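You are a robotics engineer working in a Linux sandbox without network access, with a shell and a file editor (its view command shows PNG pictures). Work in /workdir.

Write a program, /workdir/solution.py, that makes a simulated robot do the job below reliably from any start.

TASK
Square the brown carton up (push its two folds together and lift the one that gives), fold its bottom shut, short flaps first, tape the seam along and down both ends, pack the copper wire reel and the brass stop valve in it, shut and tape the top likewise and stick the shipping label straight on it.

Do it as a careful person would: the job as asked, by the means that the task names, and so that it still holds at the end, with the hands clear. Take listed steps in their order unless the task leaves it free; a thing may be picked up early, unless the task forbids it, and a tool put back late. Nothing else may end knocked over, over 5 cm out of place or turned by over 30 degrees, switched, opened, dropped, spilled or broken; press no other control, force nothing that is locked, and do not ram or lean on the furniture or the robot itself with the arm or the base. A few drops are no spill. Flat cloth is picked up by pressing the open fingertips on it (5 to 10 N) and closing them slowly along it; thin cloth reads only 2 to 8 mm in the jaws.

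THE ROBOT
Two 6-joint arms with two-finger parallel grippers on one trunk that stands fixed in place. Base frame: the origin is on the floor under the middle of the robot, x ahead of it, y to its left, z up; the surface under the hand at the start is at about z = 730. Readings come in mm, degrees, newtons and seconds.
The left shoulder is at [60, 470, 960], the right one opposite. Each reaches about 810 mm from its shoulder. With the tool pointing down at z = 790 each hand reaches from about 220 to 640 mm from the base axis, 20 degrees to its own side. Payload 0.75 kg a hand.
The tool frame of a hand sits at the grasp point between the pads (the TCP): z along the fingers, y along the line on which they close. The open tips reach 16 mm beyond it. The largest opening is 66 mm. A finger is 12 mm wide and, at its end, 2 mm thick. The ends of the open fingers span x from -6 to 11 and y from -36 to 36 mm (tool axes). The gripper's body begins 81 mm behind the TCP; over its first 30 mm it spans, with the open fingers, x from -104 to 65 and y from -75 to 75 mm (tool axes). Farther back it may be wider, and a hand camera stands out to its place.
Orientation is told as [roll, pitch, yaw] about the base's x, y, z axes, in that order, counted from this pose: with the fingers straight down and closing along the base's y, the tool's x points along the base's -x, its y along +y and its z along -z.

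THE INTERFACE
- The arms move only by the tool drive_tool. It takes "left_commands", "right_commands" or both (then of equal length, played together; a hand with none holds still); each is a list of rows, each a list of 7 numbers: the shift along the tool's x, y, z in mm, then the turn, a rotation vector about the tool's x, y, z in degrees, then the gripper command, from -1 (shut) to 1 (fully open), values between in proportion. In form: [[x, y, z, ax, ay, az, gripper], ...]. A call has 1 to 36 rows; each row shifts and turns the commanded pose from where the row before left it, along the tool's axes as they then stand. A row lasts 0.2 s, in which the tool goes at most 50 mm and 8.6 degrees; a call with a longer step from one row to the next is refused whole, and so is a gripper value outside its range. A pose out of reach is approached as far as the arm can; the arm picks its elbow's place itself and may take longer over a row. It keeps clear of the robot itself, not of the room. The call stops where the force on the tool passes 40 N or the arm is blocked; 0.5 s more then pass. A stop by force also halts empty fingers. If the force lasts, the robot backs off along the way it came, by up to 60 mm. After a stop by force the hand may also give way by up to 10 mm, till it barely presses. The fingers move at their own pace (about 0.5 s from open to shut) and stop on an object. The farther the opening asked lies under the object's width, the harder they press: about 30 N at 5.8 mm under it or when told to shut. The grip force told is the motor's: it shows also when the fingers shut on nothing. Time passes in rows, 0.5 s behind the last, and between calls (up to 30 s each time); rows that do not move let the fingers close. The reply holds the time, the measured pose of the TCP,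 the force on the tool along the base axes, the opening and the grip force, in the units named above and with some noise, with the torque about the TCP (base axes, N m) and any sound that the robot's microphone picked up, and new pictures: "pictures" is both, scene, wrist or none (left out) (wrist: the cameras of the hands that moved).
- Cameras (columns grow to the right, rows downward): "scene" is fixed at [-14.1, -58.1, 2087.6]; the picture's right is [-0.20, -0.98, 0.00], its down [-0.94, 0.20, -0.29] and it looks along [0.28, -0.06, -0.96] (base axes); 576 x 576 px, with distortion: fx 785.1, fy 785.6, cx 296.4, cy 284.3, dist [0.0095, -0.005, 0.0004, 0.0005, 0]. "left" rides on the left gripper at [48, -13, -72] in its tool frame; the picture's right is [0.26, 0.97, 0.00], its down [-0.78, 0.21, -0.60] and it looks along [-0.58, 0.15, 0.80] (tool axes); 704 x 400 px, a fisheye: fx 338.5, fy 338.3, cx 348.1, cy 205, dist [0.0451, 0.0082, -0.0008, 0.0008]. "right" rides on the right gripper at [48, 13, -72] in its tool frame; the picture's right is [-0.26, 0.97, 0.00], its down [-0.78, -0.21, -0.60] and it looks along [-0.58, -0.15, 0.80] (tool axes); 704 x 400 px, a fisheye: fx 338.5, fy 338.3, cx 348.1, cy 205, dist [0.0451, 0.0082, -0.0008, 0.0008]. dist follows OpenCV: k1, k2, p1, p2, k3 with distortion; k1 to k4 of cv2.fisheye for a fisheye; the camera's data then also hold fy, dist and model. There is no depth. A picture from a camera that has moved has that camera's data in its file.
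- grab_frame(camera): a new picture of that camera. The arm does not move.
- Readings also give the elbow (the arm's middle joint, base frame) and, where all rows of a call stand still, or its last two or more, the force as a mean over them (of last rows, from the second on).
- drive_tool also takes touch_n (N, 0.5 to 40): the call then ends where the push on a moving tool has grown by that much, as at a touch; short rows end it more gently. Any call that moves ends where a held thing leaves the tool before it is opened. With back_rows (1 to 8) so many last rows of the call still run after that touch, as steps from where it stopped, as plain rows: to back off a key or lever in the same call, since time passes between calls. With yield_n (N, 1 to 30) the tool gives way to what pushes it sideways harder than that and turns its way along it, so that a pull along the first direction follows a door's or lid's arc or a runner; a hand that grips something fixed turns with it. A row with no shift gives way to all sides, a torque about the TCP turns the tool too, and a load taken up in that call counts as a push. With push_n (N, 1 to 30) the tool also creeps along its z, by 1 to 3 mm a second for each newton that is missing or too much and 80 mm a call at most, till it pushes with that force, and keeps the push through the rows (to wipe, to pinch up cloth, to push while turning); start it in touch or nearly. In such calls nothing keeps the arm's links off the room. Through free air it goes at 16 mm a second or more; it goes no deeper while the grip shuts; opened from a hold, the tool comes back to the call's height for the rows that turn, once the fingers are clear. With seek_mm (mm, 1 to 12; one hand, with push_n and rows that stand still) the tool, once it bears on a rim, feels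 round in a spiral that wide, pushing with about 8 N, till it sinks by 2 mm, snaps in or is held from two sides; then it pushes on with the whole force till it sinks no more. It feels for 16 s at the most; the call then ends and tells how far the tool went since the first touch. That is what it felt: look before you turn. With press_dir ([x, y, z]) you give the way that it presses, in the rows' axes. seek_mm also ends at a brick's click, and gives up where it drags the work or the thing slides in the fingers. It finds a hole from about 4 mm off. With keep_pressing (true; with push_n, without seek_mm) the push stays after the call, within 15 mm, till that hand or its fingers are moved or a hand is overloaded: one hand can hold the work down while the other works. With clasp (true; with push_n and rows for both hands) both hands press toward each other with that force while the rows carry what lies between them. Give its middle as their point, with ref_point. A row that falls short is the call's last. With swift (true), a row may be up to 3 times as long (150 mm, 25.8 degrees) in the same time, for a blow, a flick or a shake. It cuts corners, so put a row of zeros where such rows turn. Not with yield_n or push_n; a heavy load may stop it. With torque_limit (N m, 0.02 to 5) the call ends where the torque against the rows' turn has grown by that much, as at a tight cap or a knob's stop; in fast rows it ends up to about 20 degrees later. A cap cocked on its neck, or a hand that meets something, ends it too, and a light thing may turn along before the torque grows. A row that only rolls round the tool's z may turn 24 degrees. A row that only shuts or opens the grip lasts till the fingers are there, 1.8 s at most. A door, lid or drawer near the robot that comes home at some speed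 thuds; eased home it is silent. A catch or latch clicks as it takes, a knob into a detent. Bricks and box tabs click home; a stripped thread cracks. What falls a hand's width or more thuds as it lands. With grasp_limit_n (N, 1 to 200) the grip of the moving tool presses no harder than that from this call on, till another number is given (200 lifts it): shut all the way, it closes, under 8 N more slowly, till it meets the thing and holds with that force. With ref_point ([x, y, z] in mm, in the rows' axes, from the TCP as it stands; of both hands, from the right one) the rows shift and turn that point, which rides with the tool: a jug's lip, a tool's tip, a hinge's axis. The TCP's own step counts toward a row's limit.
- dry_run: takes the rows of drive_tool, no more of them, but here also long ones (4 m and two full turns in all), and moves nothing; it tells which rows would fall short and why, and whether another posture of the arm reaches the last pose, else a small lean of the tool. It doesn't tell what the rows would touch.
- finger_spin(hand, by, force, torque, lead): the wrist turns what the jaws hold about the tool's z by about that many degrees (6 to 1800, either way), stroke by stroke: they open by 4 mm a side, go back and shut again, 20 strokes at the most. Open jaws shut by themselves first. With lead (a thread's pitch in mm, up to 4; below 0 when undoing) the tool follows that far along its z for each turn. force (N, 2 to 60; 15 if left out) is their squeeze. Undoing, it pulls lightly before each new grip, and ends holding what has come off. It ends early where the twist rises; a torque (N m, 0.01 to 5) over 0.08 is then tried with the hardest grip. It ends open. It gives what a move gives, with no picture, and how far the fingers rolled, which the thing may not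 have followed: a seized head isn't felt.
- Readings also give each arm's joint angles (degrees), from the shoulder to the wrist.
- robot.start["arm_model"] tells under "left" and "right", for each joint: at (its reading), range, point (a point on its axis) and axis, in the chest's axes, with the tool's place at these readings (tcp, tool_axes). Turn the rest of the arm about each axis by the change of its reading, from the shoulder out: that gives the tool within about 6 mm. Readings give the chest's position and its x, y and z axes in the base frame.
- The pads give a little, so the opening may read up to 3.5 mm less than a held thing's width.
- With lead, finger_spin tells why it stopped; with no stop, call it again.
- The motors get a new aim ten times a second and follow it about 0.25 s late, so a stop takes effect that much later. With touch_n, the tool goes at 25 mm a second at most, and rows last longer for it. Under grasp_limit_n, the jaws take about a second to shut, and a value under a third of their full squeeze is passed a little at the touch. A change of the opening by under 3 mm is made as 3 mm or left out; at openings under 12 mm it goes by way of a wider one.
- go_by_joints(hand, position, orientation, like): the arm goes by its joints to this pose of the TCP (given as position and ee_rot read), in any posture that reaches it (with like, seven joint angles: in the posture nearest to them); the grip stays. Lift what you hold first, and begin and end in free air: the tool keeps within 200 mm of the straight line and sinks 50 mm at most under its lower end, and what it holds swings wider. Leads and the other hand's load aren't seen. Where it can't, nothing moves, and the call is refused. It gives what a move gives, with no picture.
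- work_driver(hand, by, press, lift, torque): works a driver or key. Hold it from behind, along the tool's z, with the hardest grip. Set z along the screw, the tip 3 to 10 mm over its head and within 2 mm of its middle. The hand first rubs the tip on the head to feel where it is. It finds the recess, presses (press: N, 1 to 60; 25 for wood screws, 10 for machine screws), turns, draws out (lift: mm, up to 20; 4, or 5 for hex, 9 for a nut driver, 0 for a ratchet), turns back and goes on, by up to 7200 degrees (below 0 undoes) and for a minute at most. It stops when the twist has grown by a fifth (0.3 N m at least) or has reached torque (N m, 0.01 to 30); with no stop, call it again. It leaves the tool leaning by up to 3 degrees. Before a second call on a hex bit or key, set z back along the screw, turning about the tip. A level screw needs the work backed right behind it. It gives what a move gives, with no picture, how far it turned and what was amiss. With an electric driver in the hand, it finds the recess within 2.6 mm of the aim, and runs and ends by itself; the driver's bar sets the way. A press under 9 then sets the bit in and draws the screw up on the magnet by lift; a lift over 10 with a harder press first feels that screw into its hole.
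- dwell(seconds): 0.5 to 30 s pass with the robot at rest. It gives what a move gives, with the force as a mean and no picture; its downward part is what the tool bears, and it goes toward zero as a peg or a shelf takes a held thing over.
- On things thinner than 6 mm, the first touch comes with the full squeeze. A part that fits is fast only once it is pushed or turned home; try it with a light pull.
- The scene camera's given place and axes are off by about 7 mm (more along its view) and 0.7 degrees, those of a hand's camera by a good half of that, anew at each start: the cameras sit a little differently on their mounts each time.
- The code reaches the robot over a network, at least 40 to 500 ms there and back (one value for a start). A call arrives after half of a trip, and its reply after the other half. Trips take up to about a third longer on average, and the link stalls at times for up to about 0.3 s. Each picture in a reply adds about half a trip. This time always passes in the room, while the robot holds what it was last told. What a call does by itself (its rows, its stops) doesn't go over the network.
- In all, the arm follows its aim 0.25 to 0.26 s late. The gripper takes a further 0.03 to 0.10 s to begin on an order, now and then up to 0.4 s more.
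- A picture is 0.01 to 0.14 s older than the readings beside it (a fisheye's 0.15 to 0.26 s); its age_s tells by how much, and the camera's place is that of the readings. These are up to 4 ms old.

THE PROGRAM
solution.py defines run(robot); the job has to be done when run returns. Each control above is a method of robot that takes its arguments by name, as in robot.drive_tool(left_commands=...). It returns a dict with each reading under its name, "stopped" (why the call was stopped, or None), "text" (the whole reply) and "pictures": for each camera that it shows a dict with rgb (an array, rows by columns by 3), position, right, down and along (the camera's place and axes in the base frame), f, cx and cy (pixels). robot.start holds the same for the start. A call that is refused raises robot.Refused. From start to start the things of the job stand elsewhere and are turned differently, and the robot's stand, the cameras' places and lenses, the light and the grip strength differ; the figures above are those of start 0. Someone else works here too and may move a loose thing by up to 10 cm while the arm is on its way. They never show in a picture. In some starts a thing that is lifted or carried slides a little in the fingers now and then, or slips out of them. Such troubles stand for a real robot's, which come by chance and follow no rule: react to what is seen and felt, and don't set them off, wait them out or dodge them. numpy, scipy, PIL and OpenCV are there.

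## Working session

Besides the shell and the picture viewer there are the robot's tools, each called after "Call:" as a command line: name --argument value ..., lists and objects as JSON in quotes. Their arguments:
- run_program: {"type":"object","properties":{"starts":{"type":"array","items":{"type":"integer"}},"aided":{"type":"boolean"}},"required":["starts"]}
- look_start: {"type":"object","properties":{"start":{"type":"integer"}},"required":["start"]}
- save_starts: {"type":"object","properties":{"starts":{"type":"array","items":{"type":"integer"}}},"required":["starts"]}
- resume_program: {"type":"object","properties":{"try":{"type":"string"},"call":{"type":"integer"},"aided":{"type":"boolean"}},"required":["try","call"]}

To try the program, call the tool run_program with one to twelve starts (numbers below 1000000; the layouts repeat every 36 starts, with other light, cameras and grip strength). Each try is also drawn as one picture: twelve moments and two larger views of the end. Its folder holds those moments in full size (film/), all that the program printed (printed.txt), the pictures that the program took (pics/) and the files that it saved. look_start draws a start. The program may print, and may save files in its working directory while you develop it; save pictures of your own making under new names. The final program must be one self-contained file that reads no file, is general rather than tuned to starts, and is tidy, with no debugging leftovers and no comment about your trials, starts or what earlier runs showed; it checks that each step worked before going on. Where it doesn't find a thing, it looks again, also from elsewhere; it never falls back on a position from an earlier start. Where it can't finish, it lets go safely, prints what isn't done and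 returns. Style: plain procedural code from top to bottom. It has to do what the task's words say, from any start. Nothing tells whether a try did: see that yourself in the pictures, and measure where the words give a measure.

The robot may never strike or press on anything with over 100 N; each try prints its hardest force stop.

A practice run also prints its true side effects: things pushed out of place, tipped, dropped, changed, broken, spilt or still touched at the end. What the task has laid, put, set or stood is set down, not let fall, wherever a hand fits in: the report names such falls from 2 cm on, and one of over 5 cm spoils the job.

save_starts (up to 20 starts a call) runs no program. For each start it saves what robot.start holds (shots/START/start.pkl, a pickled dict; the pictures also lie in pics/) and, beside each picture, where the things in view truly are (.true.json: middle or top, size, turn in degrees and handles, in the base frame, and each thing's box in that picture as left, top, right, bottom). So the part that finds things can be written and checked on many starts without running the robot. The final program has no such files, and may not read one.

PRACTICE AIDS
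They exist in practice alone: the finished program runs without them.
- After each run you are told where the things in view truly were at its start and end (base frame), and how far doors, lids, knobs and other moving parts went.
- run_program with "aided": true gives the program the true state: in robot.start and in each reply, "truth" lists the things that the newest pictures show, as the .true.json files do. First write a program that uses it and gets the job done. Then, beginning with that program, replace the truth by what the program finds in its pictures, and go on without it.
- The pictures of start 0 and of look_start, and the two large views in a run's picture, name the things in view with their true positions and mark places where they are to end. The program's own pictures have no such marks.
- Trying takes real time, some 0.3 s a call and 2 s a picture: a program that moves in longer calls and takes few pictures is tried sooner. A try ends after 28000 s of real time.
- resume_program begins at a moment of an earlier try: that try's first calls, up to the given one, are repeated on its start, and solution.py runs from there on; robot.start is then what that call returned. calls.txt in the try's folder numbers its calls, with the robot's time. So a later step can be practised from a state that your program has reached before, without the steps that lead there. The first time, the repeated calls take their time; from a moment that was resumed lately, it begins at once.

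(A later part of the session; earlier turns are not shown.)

```bash
cd /workdir && cat src/a_base.py
```

```text
"""Erects a carton, tapes its bottom, packs it, tapes its top and labels it.

Lengths are in mm, angles in degrees, forces in N, places in the base frame. A pose is (position, axes);
a waypoint is a pose, with the force that the tool is to exert there as an optional third member.
"""
import re
from contextlib import suppress

import cv2
import numpy as np
from scipy.sparse import coo_matrix
from scipy.sparse.csgraph import connected_components
from scipy.spatial.transform import Rotation

X, Y, Z = np.eye(3)
LEFT, RIGHT = HANDS = ("left", "right")
SIDE = {LEFT: 1, RIGHT: -1}
OTHER = {LEFT: RIGHT, RIGHT: LEFT}
TABLE = 730.0
STATE = {}  # the robot, its last reply, and what has been found out about the room


class Trouble(Exception):
    """A step has not worked."""


# ---------------------------------------------------------------- geometry

def sin(angle):
    return np.sin(np.radians(angle))


def cos(angle):
    return np.cos(np.radians(angle))


def norm(v):
    return np.linalg.norm(v, axis=-1)


def unit(v):
    return np.asarray(v, float) / norm(v)[..., None]


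def heading(angle):
    return np.stack([cos(angle), sin(angle), 0 * cos(angle)], -1)


def azimuth(v):
    return np.degrees(np.arctan2(v[1], v[0]))


def wrap(angle, period=360):
    return (angle + period / 2) % period - period / 2


def rot(axis, angle):
    x, y, z = unit(axis)
    k = np.array([[0, -z, y], [z, 0, -x], [-y, x, 0]])
    return np.eye(3) + sin(angle) * k + (1 - cos(angle)) * k @ k


def frame(z, x):
    """Axes with this z, and with x as near to the given one as can be."""
    y = unit(np.cross(z, x))
    return np.column_stack([np.cross(y, unit(z)), y, unit(z)])


def moved(pose, shift):
    return (pose[0] + shift, *pose[1:])


def grid(*ranges):
    return np.stack(np.meshgrid(*ranges, indexing="ij"), -1).reshape(-1, len(ranges)).astype(float)


# ---------------------------------------------------------------- the arms

LINKS = np.array([[0, 0, 0], [0, 0, 0], [60, 0, 300], [0, 0, 200], [0, 0, 100], [0, 0, 0]], float)
LOWEST = np.array([-175, -104, 2, -175, -105, -175.0])
HIGHEST = np.array([175, 70, 178, 175, 126, 175.0])
STIFFNESS = np.array([1.2, 4.2, 3.8, 0.7, 1.3, 0.19])  # N m per degree
FARTHEST_LEAD = 50  # a command that lies much farther beyond the tool counts as a blocked arm
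DOWN = np.diag([-1.0, 1, -1])
TIP = np.array([2, 0, 16.0])
SHOULDER = {hand: (np.array([60.0, 470 * SIDE[hand], 960]), np.eye(3)) for hand in HANDS}  # as the readings have it
ARM = {hand: {} for hand in HANDS}
EMPTY = dict(held=None, carried=[], load=(0, TIP), point=TIP)  # what a hand holds, its outline, its weight, where it pushes


def chain(hand, q, shoulder=None):
    """The joints' points and axes, and the tool's pose, at the joint angles q."""
    (p, axes), points, directions = shoulder or ARM[hand]["shoulder"], [], []
    roll = -SIDE[hand] * Z
    for link, axis, angle in zip(LINKS, (roll, Y, Y, roll, Y, roll), q):
        p = p + axes @ link
        points.append(p)
        directions.append(axes @ axis)
        axes = axes @ rot(axis, angle)
    return np.array(points), np.array(directions), p + 200 * axes[:, 2], axes


def forward(hand, q, shoulder=None):
    return chain(hand, q, shoulder)[2:]


def inverse(hand, pose, near=None, shoulder=None):
    """Joint angles for a pose, in the posture nearest to near; None if it is too far."""
    p, axes = shoulder or ARM[hand]["shoulder"]
    w = (pose[0] - 200 * pose[1][:, 2] - p) @ axes
    d, upper, fore, crank = norm(w), np.hypot(60, 300), 300, np.arctan2(60, 300)
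    if not 60 < d < upper + fore - 0.5:
        return None
    q2 = np.arctan2(np.hypot(w[0], w[1]), w[2]) - np.arccos((upper**2 + d**2 - fore**2) / (2 * upper * d)) - crank
    q3 = np.pi - np.arccos((upper**2 + fore**2 - d**2) / (2 * upper * fore)) + crank
    m = (axes @ rot(Z, azimuth(w)) @ rot(Y, np.degrees(q2 + q3))).T @ pose[1]
    s = -SIDE[hand]
    q = np.degrees([s * np.arctan2(w[1], w[0]), q2, q3, s * np.arctan2(m[1, 2], m[0, 2]),
                    np.arccos(np.clip(m[2, 2], -1, 1)), s * np.arctan2(m[2, 1], -m[2, 0])])
    return q if near is None or np.abs(q - near).sum() <= np.abs(flipped(q) - near).sum() else flipped(q)


def flipped(q):
    """The other posture of the wrist for the same pose."""
    return np.r_[q[:3], wrap(q[3] + 180), -q[4], wrap(q[5] + 180)]


def within(q, margin=0):
    return q is not None and (q > LOWEST + margin).all() and (q < HIGHEST - margin).all()


def lever(hand, q, point):
    """The matrix that turns a force at a point of the tool into joint torques."""
    points, axes, p, tool = chain(hand, q)
    return np.cross(axes, p + tool @ point - points) / 1000


def droop(hand, q):
    """How far the joints sag under the arm's weight and its load, and their dead band."""
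    points, axes, _, tool = chain(hand, q)
    index = np.arange(6)[:, None]
    arms = (points[4] + tool @ [-15, 0, 80] - points
            + 0.7 * (points[4] - points) * (index < 3) + 0.8 * (points[2] - points) * (index < 2))
    moment = (np.cross(arms, -Z) * axes).sum(1) / 1000
    weight, middle = ARM[hand]["load"]
    sag = moment * [0, 1.22, 0.8, 5.5, 4, 0] - weight * lever(hand, q, middle) @ Z / STIFFNESS
    return sag, np.array([0.14, 0.27 + 0.57 * abs(moment[1]), 0.43, 0.22, 0.18, 0.2])


def read_joints(hand):
    """The joint angles as read, refined by the finer reading of the tool's pose."""
    reply = STATE["reply"]
    q = np.array(reply[hand + "_joint angles"])[[0, 1, 3, 4, 5, 6]]
    axes = Rotation.from_euler("xyz", reply[hand + "_ee_rot"], degrees=True).as_matrix() @ DOWN
    fine = inverse(hand, (np.array(reply[hand + "_position"]), axes), q, SHOULDER[hand])
    return fine if fine is not None and np.abs(fine - q).max() < 0.5 else q


def joints(hand):
    return read_joints(hand) + ARM[hand]["offset"]


def actual(hand, point=TIP):
    """Where a point of the tool has got to."""
    p, axes = forward(hand, joints(hand))
    return p + axes @ point


def aimed(hand):
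    return forward(hand, ARM[hand]["aim"])


def opening(hand):
    return STATE["reply"][hand + "_gripper_width"]


def call(control, **arguments):
    reply = getattr(STATE["robot"], control)(**arguments)
    STATE["reply"] = {**STATE["reply"], **reply}
    STATE["sounds"] += str(reply.get("heard") or "")
    return reply


def by_joints(hand, q):
    """Sends an arm to the joint angles q by its joints; tells whether it went."""
    arm = ARM[hand]
    read = q - arm["offset"] - droop(hand, q)[0]
    p, axes = forward(hand, read, SHOULDER[hand])
    try:
        call("go_by_joints", hand=hand, position=p.tolist(), like=np.insert(read, 2, 0).tolist(),
             orientation=Rotation.from_matrix(axes @ DOWN).as_euler("xyz", degrees=True).tolist())
    except STATE["robot"].Refused:
        return False
    arm.update(aim=q, lead=np.zeros(6), push=np.zeros(3), command=(p, axes))
    return True


def anchor(hand):
    """Makes the commanded pose known, as that which keeps the arm where it is."""
    if not by_joints(hand, joints(hand)):
        ARM[hand].update(aim=joints(hand), lead=np.zeros(6), push=np.zeros(3),
                         command=forward(hand, read_joints(hand), SHOULDER[hand]))


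def next_row(hand, q, push, lead):
    """The row that brings the soft arm to the joint angles q, pushing with the given force."""
    arm = ARM[hand]
    sag, band = droop(hand, q)
    if lead:
        arm["lead"] = np.clip(arm["lead"] + 2 * (q - arm["aim"]), -band, band)
    beyond = lever(hand, q, arm["point"]) @ push / STIFFNESS
    beyond *= FARTHEST_LEAD / max(1000 * norm(np.radians(beyond) @ lever(hand, q, np.zeros(3))), FARTHEST_LEAD)
    goal = forward(hand, q + arm["lead"] - arm["offset"] - sag + beyond, SHOULDER[hand])
    p, axes = arm["command"]
    shift = axes.T @ (goal[0] - p)
    turn = Rotation.from_matrix(axes.T @ goal[1]).as_rotvec(degrees=True)
    shift, turn = shift * 49.5 / max(norm(shift), 49.5), turn * 8.5 / max(norm(turn), 8.5)
    arm.update(aim=q, push=push, command=(p + axes @ shift, axes @ Rotation.from_rotvec(turn, True).as_matrix()))
    return [*shift.tolist(), *turn.tolist(), float(np.clip(arm["jaws"] / 33 - 1, -1, 1))]


def play(tracks, lead=True):
    """Plays a list of (joint angles, push) for each hand, a row for each."""
    while any(tracks.values()):
        rows = {hand + "_commands": [next_row(hand, q, push, lead) for q, push in track[:36]]
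                for hand, track in tracks.items()}
        reply, played = call("drive_tool", **rows), 36
        cause = reply["stopped"] or "out of reach" * ("out of reach" in reply["text"])
        if cause:
            for hand in HANDS:
                anchor(hand)
            if "left the tool" not in cause or any(ARM[hand]["held"] in ("gun", "reel", "valve") for hand in tracks):
                raise Trouble(f"a move was cut short ({cause})")
            played = int(re.search(r"\d+", cause)[0])
        tracks = {hand: track[played:] for hand, track in tracks.items()}


def count_rows(a, b, step, turn):
    angle = np.degrees(np.arccos(np.clip((np.trace(a[1].T @ b[1]) - 1) / 2, -1, 1)))
    return int(np.ceil(max(norm(b[0] - a[0]) / step, angle / turn, 1)))


def go(left=None, right=None, step=25, turn=5, still=0, lead=True):
    """Moves the hands together in straight lines through their waypoints; step and turn are a row's."""
    ways = {hand: [way] if isinstance(way, tuple) else way for hand, way in zip(HANDS, (left, right)) if way}
    last = {hand: (*aimed(hand), ARM[hand]["push"]) for hand in ways}
    tracks = {hand: [(ARM[hand]["aim"], ARM[hand]["push"])] for hand in ways}
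    for waypoints in zip(*ways.values()):
        goal = {hand: (*waypoint, np.zeros(3))[:3] for hand, waypoint in zip(ways, waypoints)}
        rows = max(max(count_rows(last[hand], goal[hand], step, turn),
                       int(np.ceil(norm(goal[hand][2] - last[hand][2]) / 3))) for hand in ways)
        for hand, track in tracks.items():
            a, b = last[hand], goal[hand]
            twist = Rotation.from_matrix(a[1].T @ b[1]).as_rotvec()
            for k in np.arange(1, rows + 1) / rows:
                pose = a[0] + k * (b[0] - a[0]), a[1] @ Rotation.from_rotvec(k * twist).as_matrix()
                q = inverse(hand, pose, track[-1][0])
                if not within(q) or np.abs(q - track[-1][0]).max() > 60:
                    raise Trouble(f"the {hand} hand cannot reach {pose[0].round()}")
                track.append((q, a[2] + k * (b[2] - a[2])))
        last = goal
    play({hand: track[1:] + track[-1:] * still for hand, track in tracks.items()}, lead)


def set_jaws(hand, width, rows=3):
    """Opens or shuts the jaws with the arm at rest; with no rows, they move during the next move."""
    ARM[hand]["jaws"] = width
    if rows:
        play({hand: [(ARM[hand]["aim"], ARM[hand]["push"])] * rows})


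def stick(tip, toward, slope, roll=0):
    """The pose with the fingertips at tip, pointing toward an azimuth and down by slope."""
    axes = frame(cos(slope) * heading(toward) - sin(slope) * Z, -sin(slope) * heading(toward) - cos(slope) * Z)
    axes = axes @ rot(Z, roll)
    return tip - axes @ TIP, axes


# ---------------------------------------------------------------- keeping clear

def solid(middle, size, axes=np.eye(3)):
    return np.array(middle, float), axes, np.array(size, float) / 2


def shell(x0, x1, y0, y1, z0, z1, pitch=22):
    """Points on the surface of a block."""
    points = grid(*[np.linspace(a, b, int(np.ceil((b - a) / pitch)) + 1) for a, b in ((x0, x1), (y0, y1), (z0, z1))])
    return points[((points == [x0, y0, z0]) | (points == [x1, y1, z1])).any(1)]


FINGER = np.array([[x, y, z] for z in range(16, -53, -17)
                   for x in np.linspace(-3 - 0.37 * (16 - z), 8 + 0.32 * (16 - z), 3)
                   for y in (0, 2 + 0.37 * (16 - z))])
PALM = {hand: [shell(-25, 25, -76, 76, -99, -73), shell(-113, -60, -27, 27, -138, -93),
               shell(44, 65, -13 * SIDE[hand] - 14, -13 * SIDE[hand] + 14, -94, -72),
               shell(-60, -25, -20, 20, -133, -85), shell(-34, 34, -34, 34, -160, -100, 34)] for hand in HANDS}
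ROOM = {"table": [solid((600, 0, TABLE - 100), (900, 3000, 200))], "beam": [solid((0, 0, 770), (350, 1400, 112))],
        "arm bases": [solid(p - 110 * Z, (110, 110, 100)) for p, _ in SHOULDER.values()],
        "leaflets": [solid((662, 0, TABLE - 29), (120, 3000, 900), rot(Y, 29))]}


def obstacles(*without):
    return [block for name, blocks in ROOM.items() if name not in without for block in blocks]


def fingers(width):
    finger = FINGER + width / 2 * Y
    return [finger, finger * [1, -1, 1]]


def outline(hand, q, width=None, carried=None):
    """Points all over the arm, the hand and what it carries, and a radius for each."""
    points, _, p, axes = chain(hand, q)
    parts = PALM[hand] + (fingers(ARM[hand]["jaws"]) + ARM[hand]["carried"] if width is None else fingers(width) + carried)
    tool = np.vstack(parts) @ axes.T + p
    links = np.vstack([np.linspace(points[1], points[2], 7)[1:], np.linspace(points[2], points[4], 9),
                       p - 170 * axes[:, 2]])
    return np.vstack([tool, links]), np.r_[np.zeros(len(tool)), np.full(len(links), 40.0)]


def distance(points, block):
    beyond = np.abs((points - block[0]) @ block[1]) - block[2]
    return norm(np.maximum(beyond, 0)) + np.minimum(beyond.max(-1), 0)


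def gap(points, radii, solids):
    return min((distance(points, block) - radii).min() for block in solids)


def arm_solids(hand, q):
    points, _, p, axes = chain(hand, q)
    parts = [((0, 0, -28), (56, 90, 90)), ((20, 0, -86), (90, 152, 28)), ((-45, 0, -115), (140, 60, 55)),
             ((0, 0, -165), (76, 76, 130))]
    parts += [((part.max(0) + part.min(0)) / 2, np.ptp(part, axis=0)) for part in ARM[hand]["carried"]]
    links = [solid((a + b) / 2, (70, 70, norm(b - a) + 60), frame(b - a, np.cross(b - a, Z) + 1e-6))
             for a, b in (points[[1, 2]], points[[2, 4]])]
    return [solid(p + axes @ middle, size, axes) for middle, size in parts] + links


def joint_rows(hand, a, b):
    rows = 1
    while True:
        angles = np.linspace(a, b, rows + 1)
        poses = [forward(hand, q) for q in angles]
        if all(count_rows(u, v, 42, 7.5) == 1 for u, v in zip(poses, poses[1:])):
            return list(angles[1:])
        rows += 1 + rows // 8


def route(hand, a, b, solids):
    """Joint angles, row by row, that lead from a to b around the solids."""
    ends = [(points, gap(points, radii, solids)) for points, radii in (outline(hand, a), outline(hand, b))]

    def free(u, v):
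        for q in np.linspace(u, v, int(np.abs(v - u).max() / 3) + 2):
            points, radii = outline(hand, q)
            if gap(points, radii, solids) < min(30, *[g - 3 + 0.15 * norm(points - end).max() for end, g in ends]):
                return False
        return True

    def around(q):
        p, axes = forward(hand, q)
        home = unit((SHOULDER[hand][0] - p) * [1, 1, 0])
        near = [inverse(hand, (p + k * way, axes), q)
                for k in (50, 100, 160, 230) for way in (Z, -axes[:, 2], unit(Z + home), home)]
        return [q] + [c for c in near if within(c) and np.abs(c - q).max() < 70 and free(q, c)][:8]

    def length(way):
        return np.abs(np.diff(way, axis=0) * [2, 2, 2, 1, 1, 0.5]).max(1).sum()

    ways = [[a, b]]
    if not free(a, b):
        starts, goals, mean = around(a), around(b), (a + b) / 2
        high = [np.r_[mean[0] - back, lift, mean[3:]] for back in (0, 25, 50) for lift in ((-10, 80), (-35, 100))]
        ways = sorted(([a, u, v, b] for u in starts for v in goals), key=length)
        ways += sorted(([a, u, m, v, b] for u in starts[:5] for v in goals[:5] for m in high), key=length)
    for way in ways:
        if all(free(u, v) for u, v in zip(way[1:-2], way[2:-1])):
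            return [q for u, v in zip(way, way[1:]) if norm(u - v) > 1e-6 for q in joint_rows(hand, u, v)] or [b]
    raise Trouble(f"there is no free way for the {hand} hand")


def sweep(ways):
    """Plays ways of joint angles. Where a wrist is nearly straight, rows would lose the posture: joints take over."""
    bent = np.all([np.abs(way)[:, 4] > 9 for way in ways.values()], 0)
    for part in np.split(np.arange(len(bent)), np.flatnonzero(np.diff(bent)) + 1):
        if bent[part[0]]:
            play({hand: [(way[k], np.zeros(3)) for k in [*part, part[-1]]] for hand, way in ways.items()})
        elif not all(by_joints(hand, way[min(part[-1] + 1, len(way) - 1)]) for hand, way in ways.items()):
            raise Trouble("a wrist cannot turn over")


def travel(left=None, right=None):
    """Brings the hands through free air to poses or joint angles, together where their ways lie apart."""
    goals = {hand: inverse(hand, goal) if isinstance(goal, tuple) else np.array(goal, float)
             for hand, goal in zip(HANDS, (left, right)) if goal is not None}
    for hand, q in goals.items():
        if not within(q):
            raise Trouble(f"a place is out of the {hand} hand's reach")
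    room = obstacles()
    if len(goals) == 2:
        ways = {hand: route(hand, ARM[hand]["aim"], goals[hand], room) for hand in HANDS}
        rows = max(map(len, ways.values()))
        ways = {hand: way + way[-1:] * (rows - len(way)) for hand, way in ways.items()}
        apart = [gap(*outline(LEFT, a), arm_solids(RIGHT, b)) for a, b in zip(ways[LEFT], ways[RIGHT])]
        if min(apart) > min(40, apart[0] - 3, apart[-1] - 3):
            return sweep(ways)
    for hand in sorted(goals, key=lambda h: -gap(*outline(h, goals[h]), arm_solids(OTHER[h], ARM[OTHER[h]]["aim"]))):
        sweep({hand: route(hand, ARM[hand]["aim"], goals[hand], room + arm_solids(OTHER[hand], ARM[OTHER[hand]]["aim"]))})


def wake(robot):
    STATE.update(robot=robot, reply=robot.start, sounds="", errors=np.zeros(42))
    for hand in HANDS:
        ARM[hand].update(offset=np.zeros(6), shoulder=SHOULDER[hand], jaws=66, **EMPTY)
        anchor(hand)
```

```bash
cd /workdir && cat src/f_job.py
```

```text
# ---------------------------------------------------------------- the job

def survey():
    ROOM["unknown"] = [solid((600, 0, TABLE + 60), (900, 3000, 120))]
    views = look_around()
    if not calibrate(views):
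        views += look_around(8)
        if not calibrate(views):
            raise Trouble("the pictures do not tell where the hands truly are")
    for hand in HANDS:
        anchor(hand)
    learn_colours(views)
    for name in SHAPES:
        find(name, views)
    gun = THINGS["gun"]
    ROOM["unknown"] = [solid(own(gun, [0, -400, 30]), (900, 600, 60), rot(Z, gun[3]))]


def slide(flat, goal):
    """Slides the flat carton to the goal; where the left hand cannot reach it, the right one brings it half way."""
    def room_for(option):
        for hand, way in drag_way(flat, *option).items():
            yield from margins(hand, way, 0, obstacles("table", "flat carton"))

    options = [(goal, {LEFT: (x, y), RIGHT: (x + 270, y)}) for y in (0, -35, -90) for x in (-50, -90)]
    halfway = flat + np.r_[own(goal, 75 * X) - own(flat, 75 * X), 0] / 2
    ways = drag_way(flat, *choose(options + [(halfway, {RIGHT: (75, 0)})], room_for, "to slide the carton", 6))
    for hand in ways:
        set_jaws(hand, 0, 0)
    if LEFT not in ways:
        travel(left=ASIDE)
    approach(**ways)
    if has_moved("flat carton", photograph(*HANDS, "scene")):
        return
    go(**{hand: way[1:3] for hand, way in ways.items()}, step=8, still=1)
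    felt = {hand: (actual(hand)[2] - TABLE - 10) * Z for hand in ways}
    go(**{hand: [moved(pose, felt[hand]) for pose in way[3:-1]] for hand, way in ways.items()}, step=8)
    go(**{hand: way[-1] for hand, way in ways.items()})
    note("flat carton", goal)


def feel_table(flat):
    """Rests the fingers on the table beside the folds, and corrects each arm's height by that."""
    go(*beside_folds(flat, 14, 20), step=15)
    go(*[(*pose[:2], -4 * Z) for pose in beside_folds(flat, -3, 20)], step=4, still=2)
    errors = STATE["errors"].copy()
    misses = [TABLE - actual(hand, [8, 0, 16])[2] for hand in HANDS]
    if np.abs(misses).max() > 9:
        raise Trouble("the fingers did not come down on the table")
    errors[[8, 26, 38]] += [*misses, np.mean(misses)]
    adopt(errors)


def span():
    return norm(actual(LEFT, FOLD_EDGE) - actual(RIGHT, FOLD_EDGE))


def make_room():
    for name in GOODS:
        if THINGS[name][1] < NEAREST_Y:
            pass_on(name)
    stand, goal = standing_place(work_place(UPSIDE_DOWN)), None
    STATE["stand"] = stand
    for _ in range(5):
        flat = find("flat carton", look_at(own(THINGS["flat carton"], 75 * X)))
        if min(squaring_margins(flat, stand, obstacles("table", "flat carton"))) > 10:
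            return
        goal = squaring_place(flat, stand) if goal is None else goal
        if norm((goal - flat) * [1, 1, 0, 3]) < 8:
            return
        slide(flat, goal)
    raise Trouble("the carton would not slide to where there is room")


def square_up():
    flat, stand = THINGS["flat carton"], STATE["stand"]
    way = opening_way(flat, stand)
    for hand in HANDS:
        set_jaws(hand, 40, 0)
    approach(*unzip([beside_folds(flat, 70, 20)] + way))
    if has_moved("flat carton", photograph(*HANDS, "scene")):
        raise Trouble("the carton has been moved")
    feel_table(flat)
    go(*beside_folds(flat, 0, -6), step=2)
    go(*way[0], still=2, lead=False)
    if span() < 360:
        raise Trouble("a hand has slipped over its fold")
    go(*unzip(way[1:4]), step=4, still=2, lead=False)
    if span() > 362:
        raise Trouble("the carton did not open")
    del ROOM["flat carton"]
    go(*unzip(way[4:]), step=10, turn=4, still=2)
    turning, lowering, leaving = standing_way(stand)
    go(*unzip(turning), step=12)
    call("dwell", seconds=8)
    if abs(span() - 160) > 15:
        raise Trouble("the carton has slipped from between the hands")
    go(*unzip(lowering), step=8, still=1)
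    go(*unzip(leaving), step=8)
    note_carton(place=stand, waist=UPSIDE_DOWN, shear=10, flaps=np.zeros(4), lying=False)
    look_at_carton()


def fold_end_flaps():
    for side in (1, 0):
        for tries_left in (3, 2, 1, 0):
            if CARTON["flaps"][side] > 79:
                break
            if not tries_left:
                raise Trouble("a short flap does not stay down")
            hinge, inward = side_of(CARTON["place"], CARTON["waist"], side, CARTON["shear"])
            way = choose([short_flap_way(hinge, inward, turn) for turn in (1 - 2 * (side == 0), 1 - 2 * side)],
                         lambda way: margins(RIGHT, way, 66, obstacles("table", "carton")), "to fold a short flap", 10)
            travel(ASIDE, entry(RIGHT, way))
            go(right=way[1:-2], step=6, turn=4, still=1)
            set_jaws(RIGHT, 30)
            call("dwell", seconds=3.5)
            set_jaws(RIGHT, 66)
            go(right=way[-2:], step=12)
            CARTON["flaps"][side] = 87
            look_at_carton(side)


def carry(way):
    coming, lifting, carrying, leaving = way
    set_jaws(LEFT, 0, 0)
    set_jaws(RIGHT, 50, 0)
    approach(*unzip(sum(way, [])))
    go(*unzip(coming[1:]), step=10)
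    go(*unzip(lifting), step=4)
    go(*unzip(carrying), step=15, turn=6)
    go(*unzip(leaving), step=5)


def shift_carton():
    """Brings the carton to where there is room to work on it, unless it is there."""
    waist = CARTON["waist"]
    for _ in range(3):
        if min(work_margins(CARTON["place"], waist)) > 14:
            return
        work = work_place(waist)
        if norm((CARTON["place"] - work) * [1, 1, 0, 3]) < 12:
            return
        carry(shifting_way(CARTON["place"], work, waist))
        note_carton(place=work)
        look_at_carton()
    raise Trouble("the carton does not stay where there is room")


def fold_side_flaps():
    """Both hands shut the long flaps; then the left one reaches over the seam and holds them both."""
    place, waist = CARTON["place"], CARTON["waist"]
    ways = unzip(long_flaps_way(place, waist, CARTON["shear"], CARTON["flaps"][2:]))
    for hand in HANDS:
        set_jaws(hand, 0, 0)
    approach(*ways)
    go(*[way[1:-1] for way in ways], step=6, still=3)
    if max(actual(hand)[2] for hand in HANDS) > TABLE + waist + 66:
        raise Trouble("a long flap does not shut")
    go(left=holding_way(place, waist)["ahead"], step=6)
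    go(right=ways[1][-1], step=12)
    note_carton(shear=0, flaps=np.full(4, 90.0))
    if not measure_carton(look_at(own(place, (waist + 50) * Z), hands=[RIGHT]) + photograph(LEFT)):
        raise Trouble("the carton is not shut")


def fold_flaps():
    fold_end_flaps()
    shift_carton()


def hover_over(name, hand, way_for):
    """Brings a hand to the start of its way to a thing, till its camera finds the thing where the way leads."""
    for _ in range(3):
        approach(**{hand: way_for(THINGS[name])})
        if not has_moved(name, photograph(hand)):
            way = way_for(THINGS[name])
            approach(**{hand: way})
            return way
    raise Trouble(f"the {name} is not where it was")


def take_gun():
    def way_for(gun):
        way = best_lifting_way(gun, GUN_GRIP)
        return [moved(way[0], 90 * Z), moved(way[0], 25 * Z)] + way

    set_jaws(RIGHT, 66, 0)
    way = hover_over("gun", RIGHT, way_for)
    set_jaws(RIGHT, 43, 0)
    go(right=way[1:3], step=8, still=1)
    set_jaws(RIGHT, 0, 4)
    if not 12 < opening(RIGHT) < 28:
        set_jaws(RIGHT, 43)
        raise Trouble("the gun's handle is not in the jaws")
    del ROOM["gun"]
    STATE.setdefault("gun's place", THINGS["gun"])
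    STATE["grip"] = GUN_GRIP
    photograph(RIGHT)
    ARM[RIGHT].update(held="gun", load=(2, 8 * Z), carried=carried_gun(GUN_GRIP))
    go(right=way[3:-2], step=12, turn=4)
    ARM[RIGHT].update(load=(4.3, GUN_GRIP[0] + GUN_GRIP[1] @ [20, -8, 26]))
    go(right=way[-2:], step=15, turn=4)


def put_gun_back():
    way = best_lifting_way(STATE["gun's place"], STATE["grip"])[::-1]
    approach(right=way)
    go(right=[way[1], moved(way[2], 2 * Z)], step=12, turn=4)
    ARM[RIGHT].update(load=(2, 8 * Z))
    go(right=way[3:], step=12, turn=4)
    ARM[RIGHT].update(EMPTY)
    note("gun", STATE.pop("gun's place"))
    set_jaws(RIGHT, 43, 4)
    go(right=moved(way[-1], 90 * Z))


def go_till_heard(sound, way):
    STATE["sounds"] = ""
    for waypoint in way:
        if sound not in STATE["sounds"]:
            go(right=waypoint, step=4, turn=3, still=1)


def lay_strip():
    grip = STATE["grip"]
    strip, holding = strip_way(CARTON["place"], CARTON["waist"], grip), holding_way(CARTON["place"], CARTON["waist"])
    ARM[RIGHT]["point"] = grip[0] + grip[1] @ ROLLER
    approach(right=whole(strip))
    photograph(*HANDS, "scene")
    go(left=(*aimed(LEFT), -13 * Z))
    go(right=strip["coming"][1:], step=10)
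    go_till_heard("rip", strip["starting"])
    go(right=strip["rising"], step=4, turn=3)
    go(left=(*aimed(LEFT), -6 * Z))
    go(right=strip["first"], step=4, turn=3)
    go(left=holding["yielding"], step=15)
    go(right=strip["second"], step=6, turn=3)
    go(left=holding["behind"], step=12)
    go(right=strip["falling"], step=3.5, turn=3)
    go_till_heard("snap", strip["cutting"])
    go(right=strip["leaving"], step=8)
    go(left=holding["leaving"], step=20)


def tape_seam():
    fold_side_flaps()
    take_gun()
    lay_strip()
    put_gun_back()
    if not tape_shown(look_at_carton() + look_at_ends()).all():
        raise Trouble("the tape is not all along the seam and down both ends")


def turn_over():
    goal = packing_place(CARTON["place"])
    if not CARTON["lying"]:
        carry(tipping_way(CARTON["place"], goal))
        note_carton(place=shifted(goal, -6 * X), lying=True)
        look_at_carton()
    carry(righting_way(CARTON["place"], goal))
    note_carton(place=goal, waist=UPRIGHT, shear=0, flaps=np.zeros(4), lying=False)
    look_at_carton()


def spread_flaps():
    ways = unzip(spread_way(CARTON["place"]))
    for hand in HANDS:
        set_jaws(hand, 0, 0)
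    approach(*ways)
    go(*[way[1:-3] for way in ways], step=6, still=10)
    go(*[way[-3:] for way in ways], step=10)
    CARTON["flaps"][2:] = -30
    look_at_carton(2, 3)
    if CARTON["flaps"][2:].max() > -15:
        raise Trouble("a long flap does not stay open")


def pick(name, hand):
    """Lifts the reel or the valve by its top rim; gives the hand's lean."""
    grasp = []

    def way_for(place):
        grasp[:] = best_grasp(hand, place, LEANS[hand], obstacles("table", name))[0] or ()
        if not grasp:
            raise Trouble(f"the {hand} hand cannot get at the {name}")
        return grasp_way(place, *grasp)

    set_jaws(hand, 66, 0)
    way = hover_over(name, hand, way_for)
    go(**{hand: way[1:]}, step=8, still=1)
    set_jaws(hand, 0, 4)
    if abs(opening(hand) - GOODS[name]) > 6:
        set_jaws(hand, 66)
        raise Trouble(f"the {name} is not in the jaws")
    del ROOM[name]
    STATE["way back"] = way
    ARM[hand].update(held=name, carried=[shell(-36, 36, -36, 36, 10, 48)], load=(2, 30 * Z))
    go(**{hand: way[1::-1]}, step=12)
    return grasp[1]


def set_down(hand, way):
    approach(**{hand: way})
    go(**{hand: way[1:-1]}, step=15)
    go(**{hand: way[-1]}, step=4, still=2)
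    ARM[hand].update(EMPTY)
    set_jaws(hand, min(opening(hand) + 16, 66), 4)
    go(**{hand: way[-2::-1]}, step=15)


def pass_on(name):
    """The left hand brings a thing to where the right one can take it, if there is such a place."""
    grasp = best_grasp(LEFT, THINGS[name], LEANS[LEFT], obstacles("table", name))[0]
    if grasp is None or relay_place(name, grasp[1]) is None:
        return
    travel(right=ASIDE)
    lean = pick(name, LEFT)
    foot = relay_place(name, lean)
    if foot is None:
        raise Trouble(f"there is no room to set the {name} down")
    set_down(LEFT, grasp_way(foot, *best_grasp(LEFT, foot, [lean], obstacles("table"))[0]))
    note(name, np.r_[foot[:3], THINGS[name][3]])


def pack():
    place, inside = CARTON["place"], look_inside()
    for name in sorted(set(GOODS) - set(inside), key=lambda name: norm(THINGS[name][:3] - SHOULDER[RIGHT][0])):
        if name not in ROOM:
            find(name, look_around())
        if best_grasp(RIGHT, THINGS[name], LEANS[RIGHT], obstacles("table", name))[1] < 10:
            pass_on(name)
        travel(left=ASIDE)
        pick(name, RIGHT)
        x = inside[name] = -np.copysign(36, sum(inside.values())) if inside else 34 if name == "reel" else -34
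        set_down(RIGHT, grasp_way(own(place, [x, 0, 8]), place[3] + 180 * (x > 0), 0, (205, 20, 0)))
    if len(look_inside()) < 2:
        raise Trouble("the reel and the valve are not both in the carton")
    look_at_carton()


def peel_label():
    shift_carton()
    set_jaws(LEFT, 66, 0)
    travel(right=ASIDE)
    way = hover_over("label", LEFT, peeling_way)
    set_jaws(LEFT, 26, 0)
    go(left=way[1:4], step=6, still=1)
    set_jaws(LEFT, 0, 4)
    go(left=way[4:], step=6)
    photograph(LEFT, "scene")
    ARM[LEFT].update(held="label", carried=[shell(-36, 40, -40, 0, 16, 114)])


def stick_label():
    laying, dabbing = label_way(CARTON["place"]), dabbing_way(CARTON["place"])
    held = ARM[LEFT]["held"]
    if held:
        approach(left=laying)
        go(left=laying[1:-3], step=4)
        ARM[LEFT].update(EMPTY)
    set_jaws(RIGHT, 0, 0)
    approach(right=dabbing)
    go(right=dabbing[1:12], step=8)
    if held:
        set_jaws(LEFT, 10, 0)
        go(left=laying[-3], still=2)
        go(left=laying[-2:], step=5)
    go(right=dabbing[12:], step=8)
    views = look_at_carton()
    middle = shifted(CARTON["place"], [0, LABEL_Y, UPRIGHT + 52.5 - 75]) - [0, 0, 0, 90]
    place, score = search(views, (SHAPES["label"][0][:2], []), middle, (24, 24), 16)
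    STATE["label"] = place - middle, score
    if score < 0.5 or abs(place[3] - middle[3]) > 5:
        raise Trouble("the label does not lie flat and straight on the top")


def erect():
    make_room()
    square_up()


# ---------------------------------------------------------------- when something goes wrong

def draw_back(hand):
    """Takes a hand away from what it may be touching."""
    p, axes = aimed(hand)
    away = [30 * Z] * 2 if ARM[hand]["held"] else [25 * unit(Z - axes[:, 2]), 40 * Z]
    with suppress(Trouble):
        go(**{hand: [(p, axes), (p + away[0], axes), (p + sum(away), axes)]}, step=8)


def let_go():
    """Puts back what the hands hold, but for the label, and takes them out of the way."""
    for hand in HANDS:
        name = ARM[hand]["held"]
        if name in ("gun", *GOODS) and opening(hand) < 8:
            note(name, THINGS[name] if name == "gun" else np.r_[actual(hand)[:2], THINGS[name][2:]])
            ARM[hand].update(EMPTY)
        draw_back(hand)
    for hand in HANDS:
        name = ARM[hand]["held"]
        if name == "gun":
            put_gun_back()
        elif name in GOODS:
            set_down(hand, STATE["way back"])
            note(name, THINGS[name])
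        if name != "label":
            set_jaws(hand, 66, 0)
    travel(ASIDE, ASIDE)


def take_stock():
    """Looks for everything anew."""
    if "carton" in ROOM:
        look_at_carton(*range(4))
    views = look_around()
    for name in set(SHAPES) & set(ROOM):
        spot(name, views)


def accomplish(step):
    """Tells whether a step has worked, in one of a few attempts."""
    for attempt in range(4):
        try:
            if attempt and step is not survey:
                take_stock()
            step()
            return True
        except (Trouble, STATE["robot"].Refused) as trouble:
            print(f"Trouble: {trouble}.")
            with suppress(Trouble, STATE["robot"].Refused):
                let_go()
    return False


STEPS = [("find the things", survey), ("square the carton up", erect),
         ("fold the bottom's short flaps", fold_flaps), ("shut and tape the bottom", tape_seam), ("turn the carton over", turn_over),
         ("open the top wide", spread_flaps), ("pack the reel and the valve", pack), ("fold the top's short flaps", fold_flaps),
         ("shut and tape the top", tape_seam), ("take the label", peel_label), ("stick the label on", stick_label)]


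def run(robot):
    wake(robot)
    for done, (_, step) in enumerate(STEPS):
        if not accomplish(step):
            print("Not done: " + "; ".join(words for words, _ in STEPS[done:]) + ".")
            return
    with suppress(Trouble):
        travel(ASIDE, ASIDE)
    print("The carton is packed, taped and labelled.")
```

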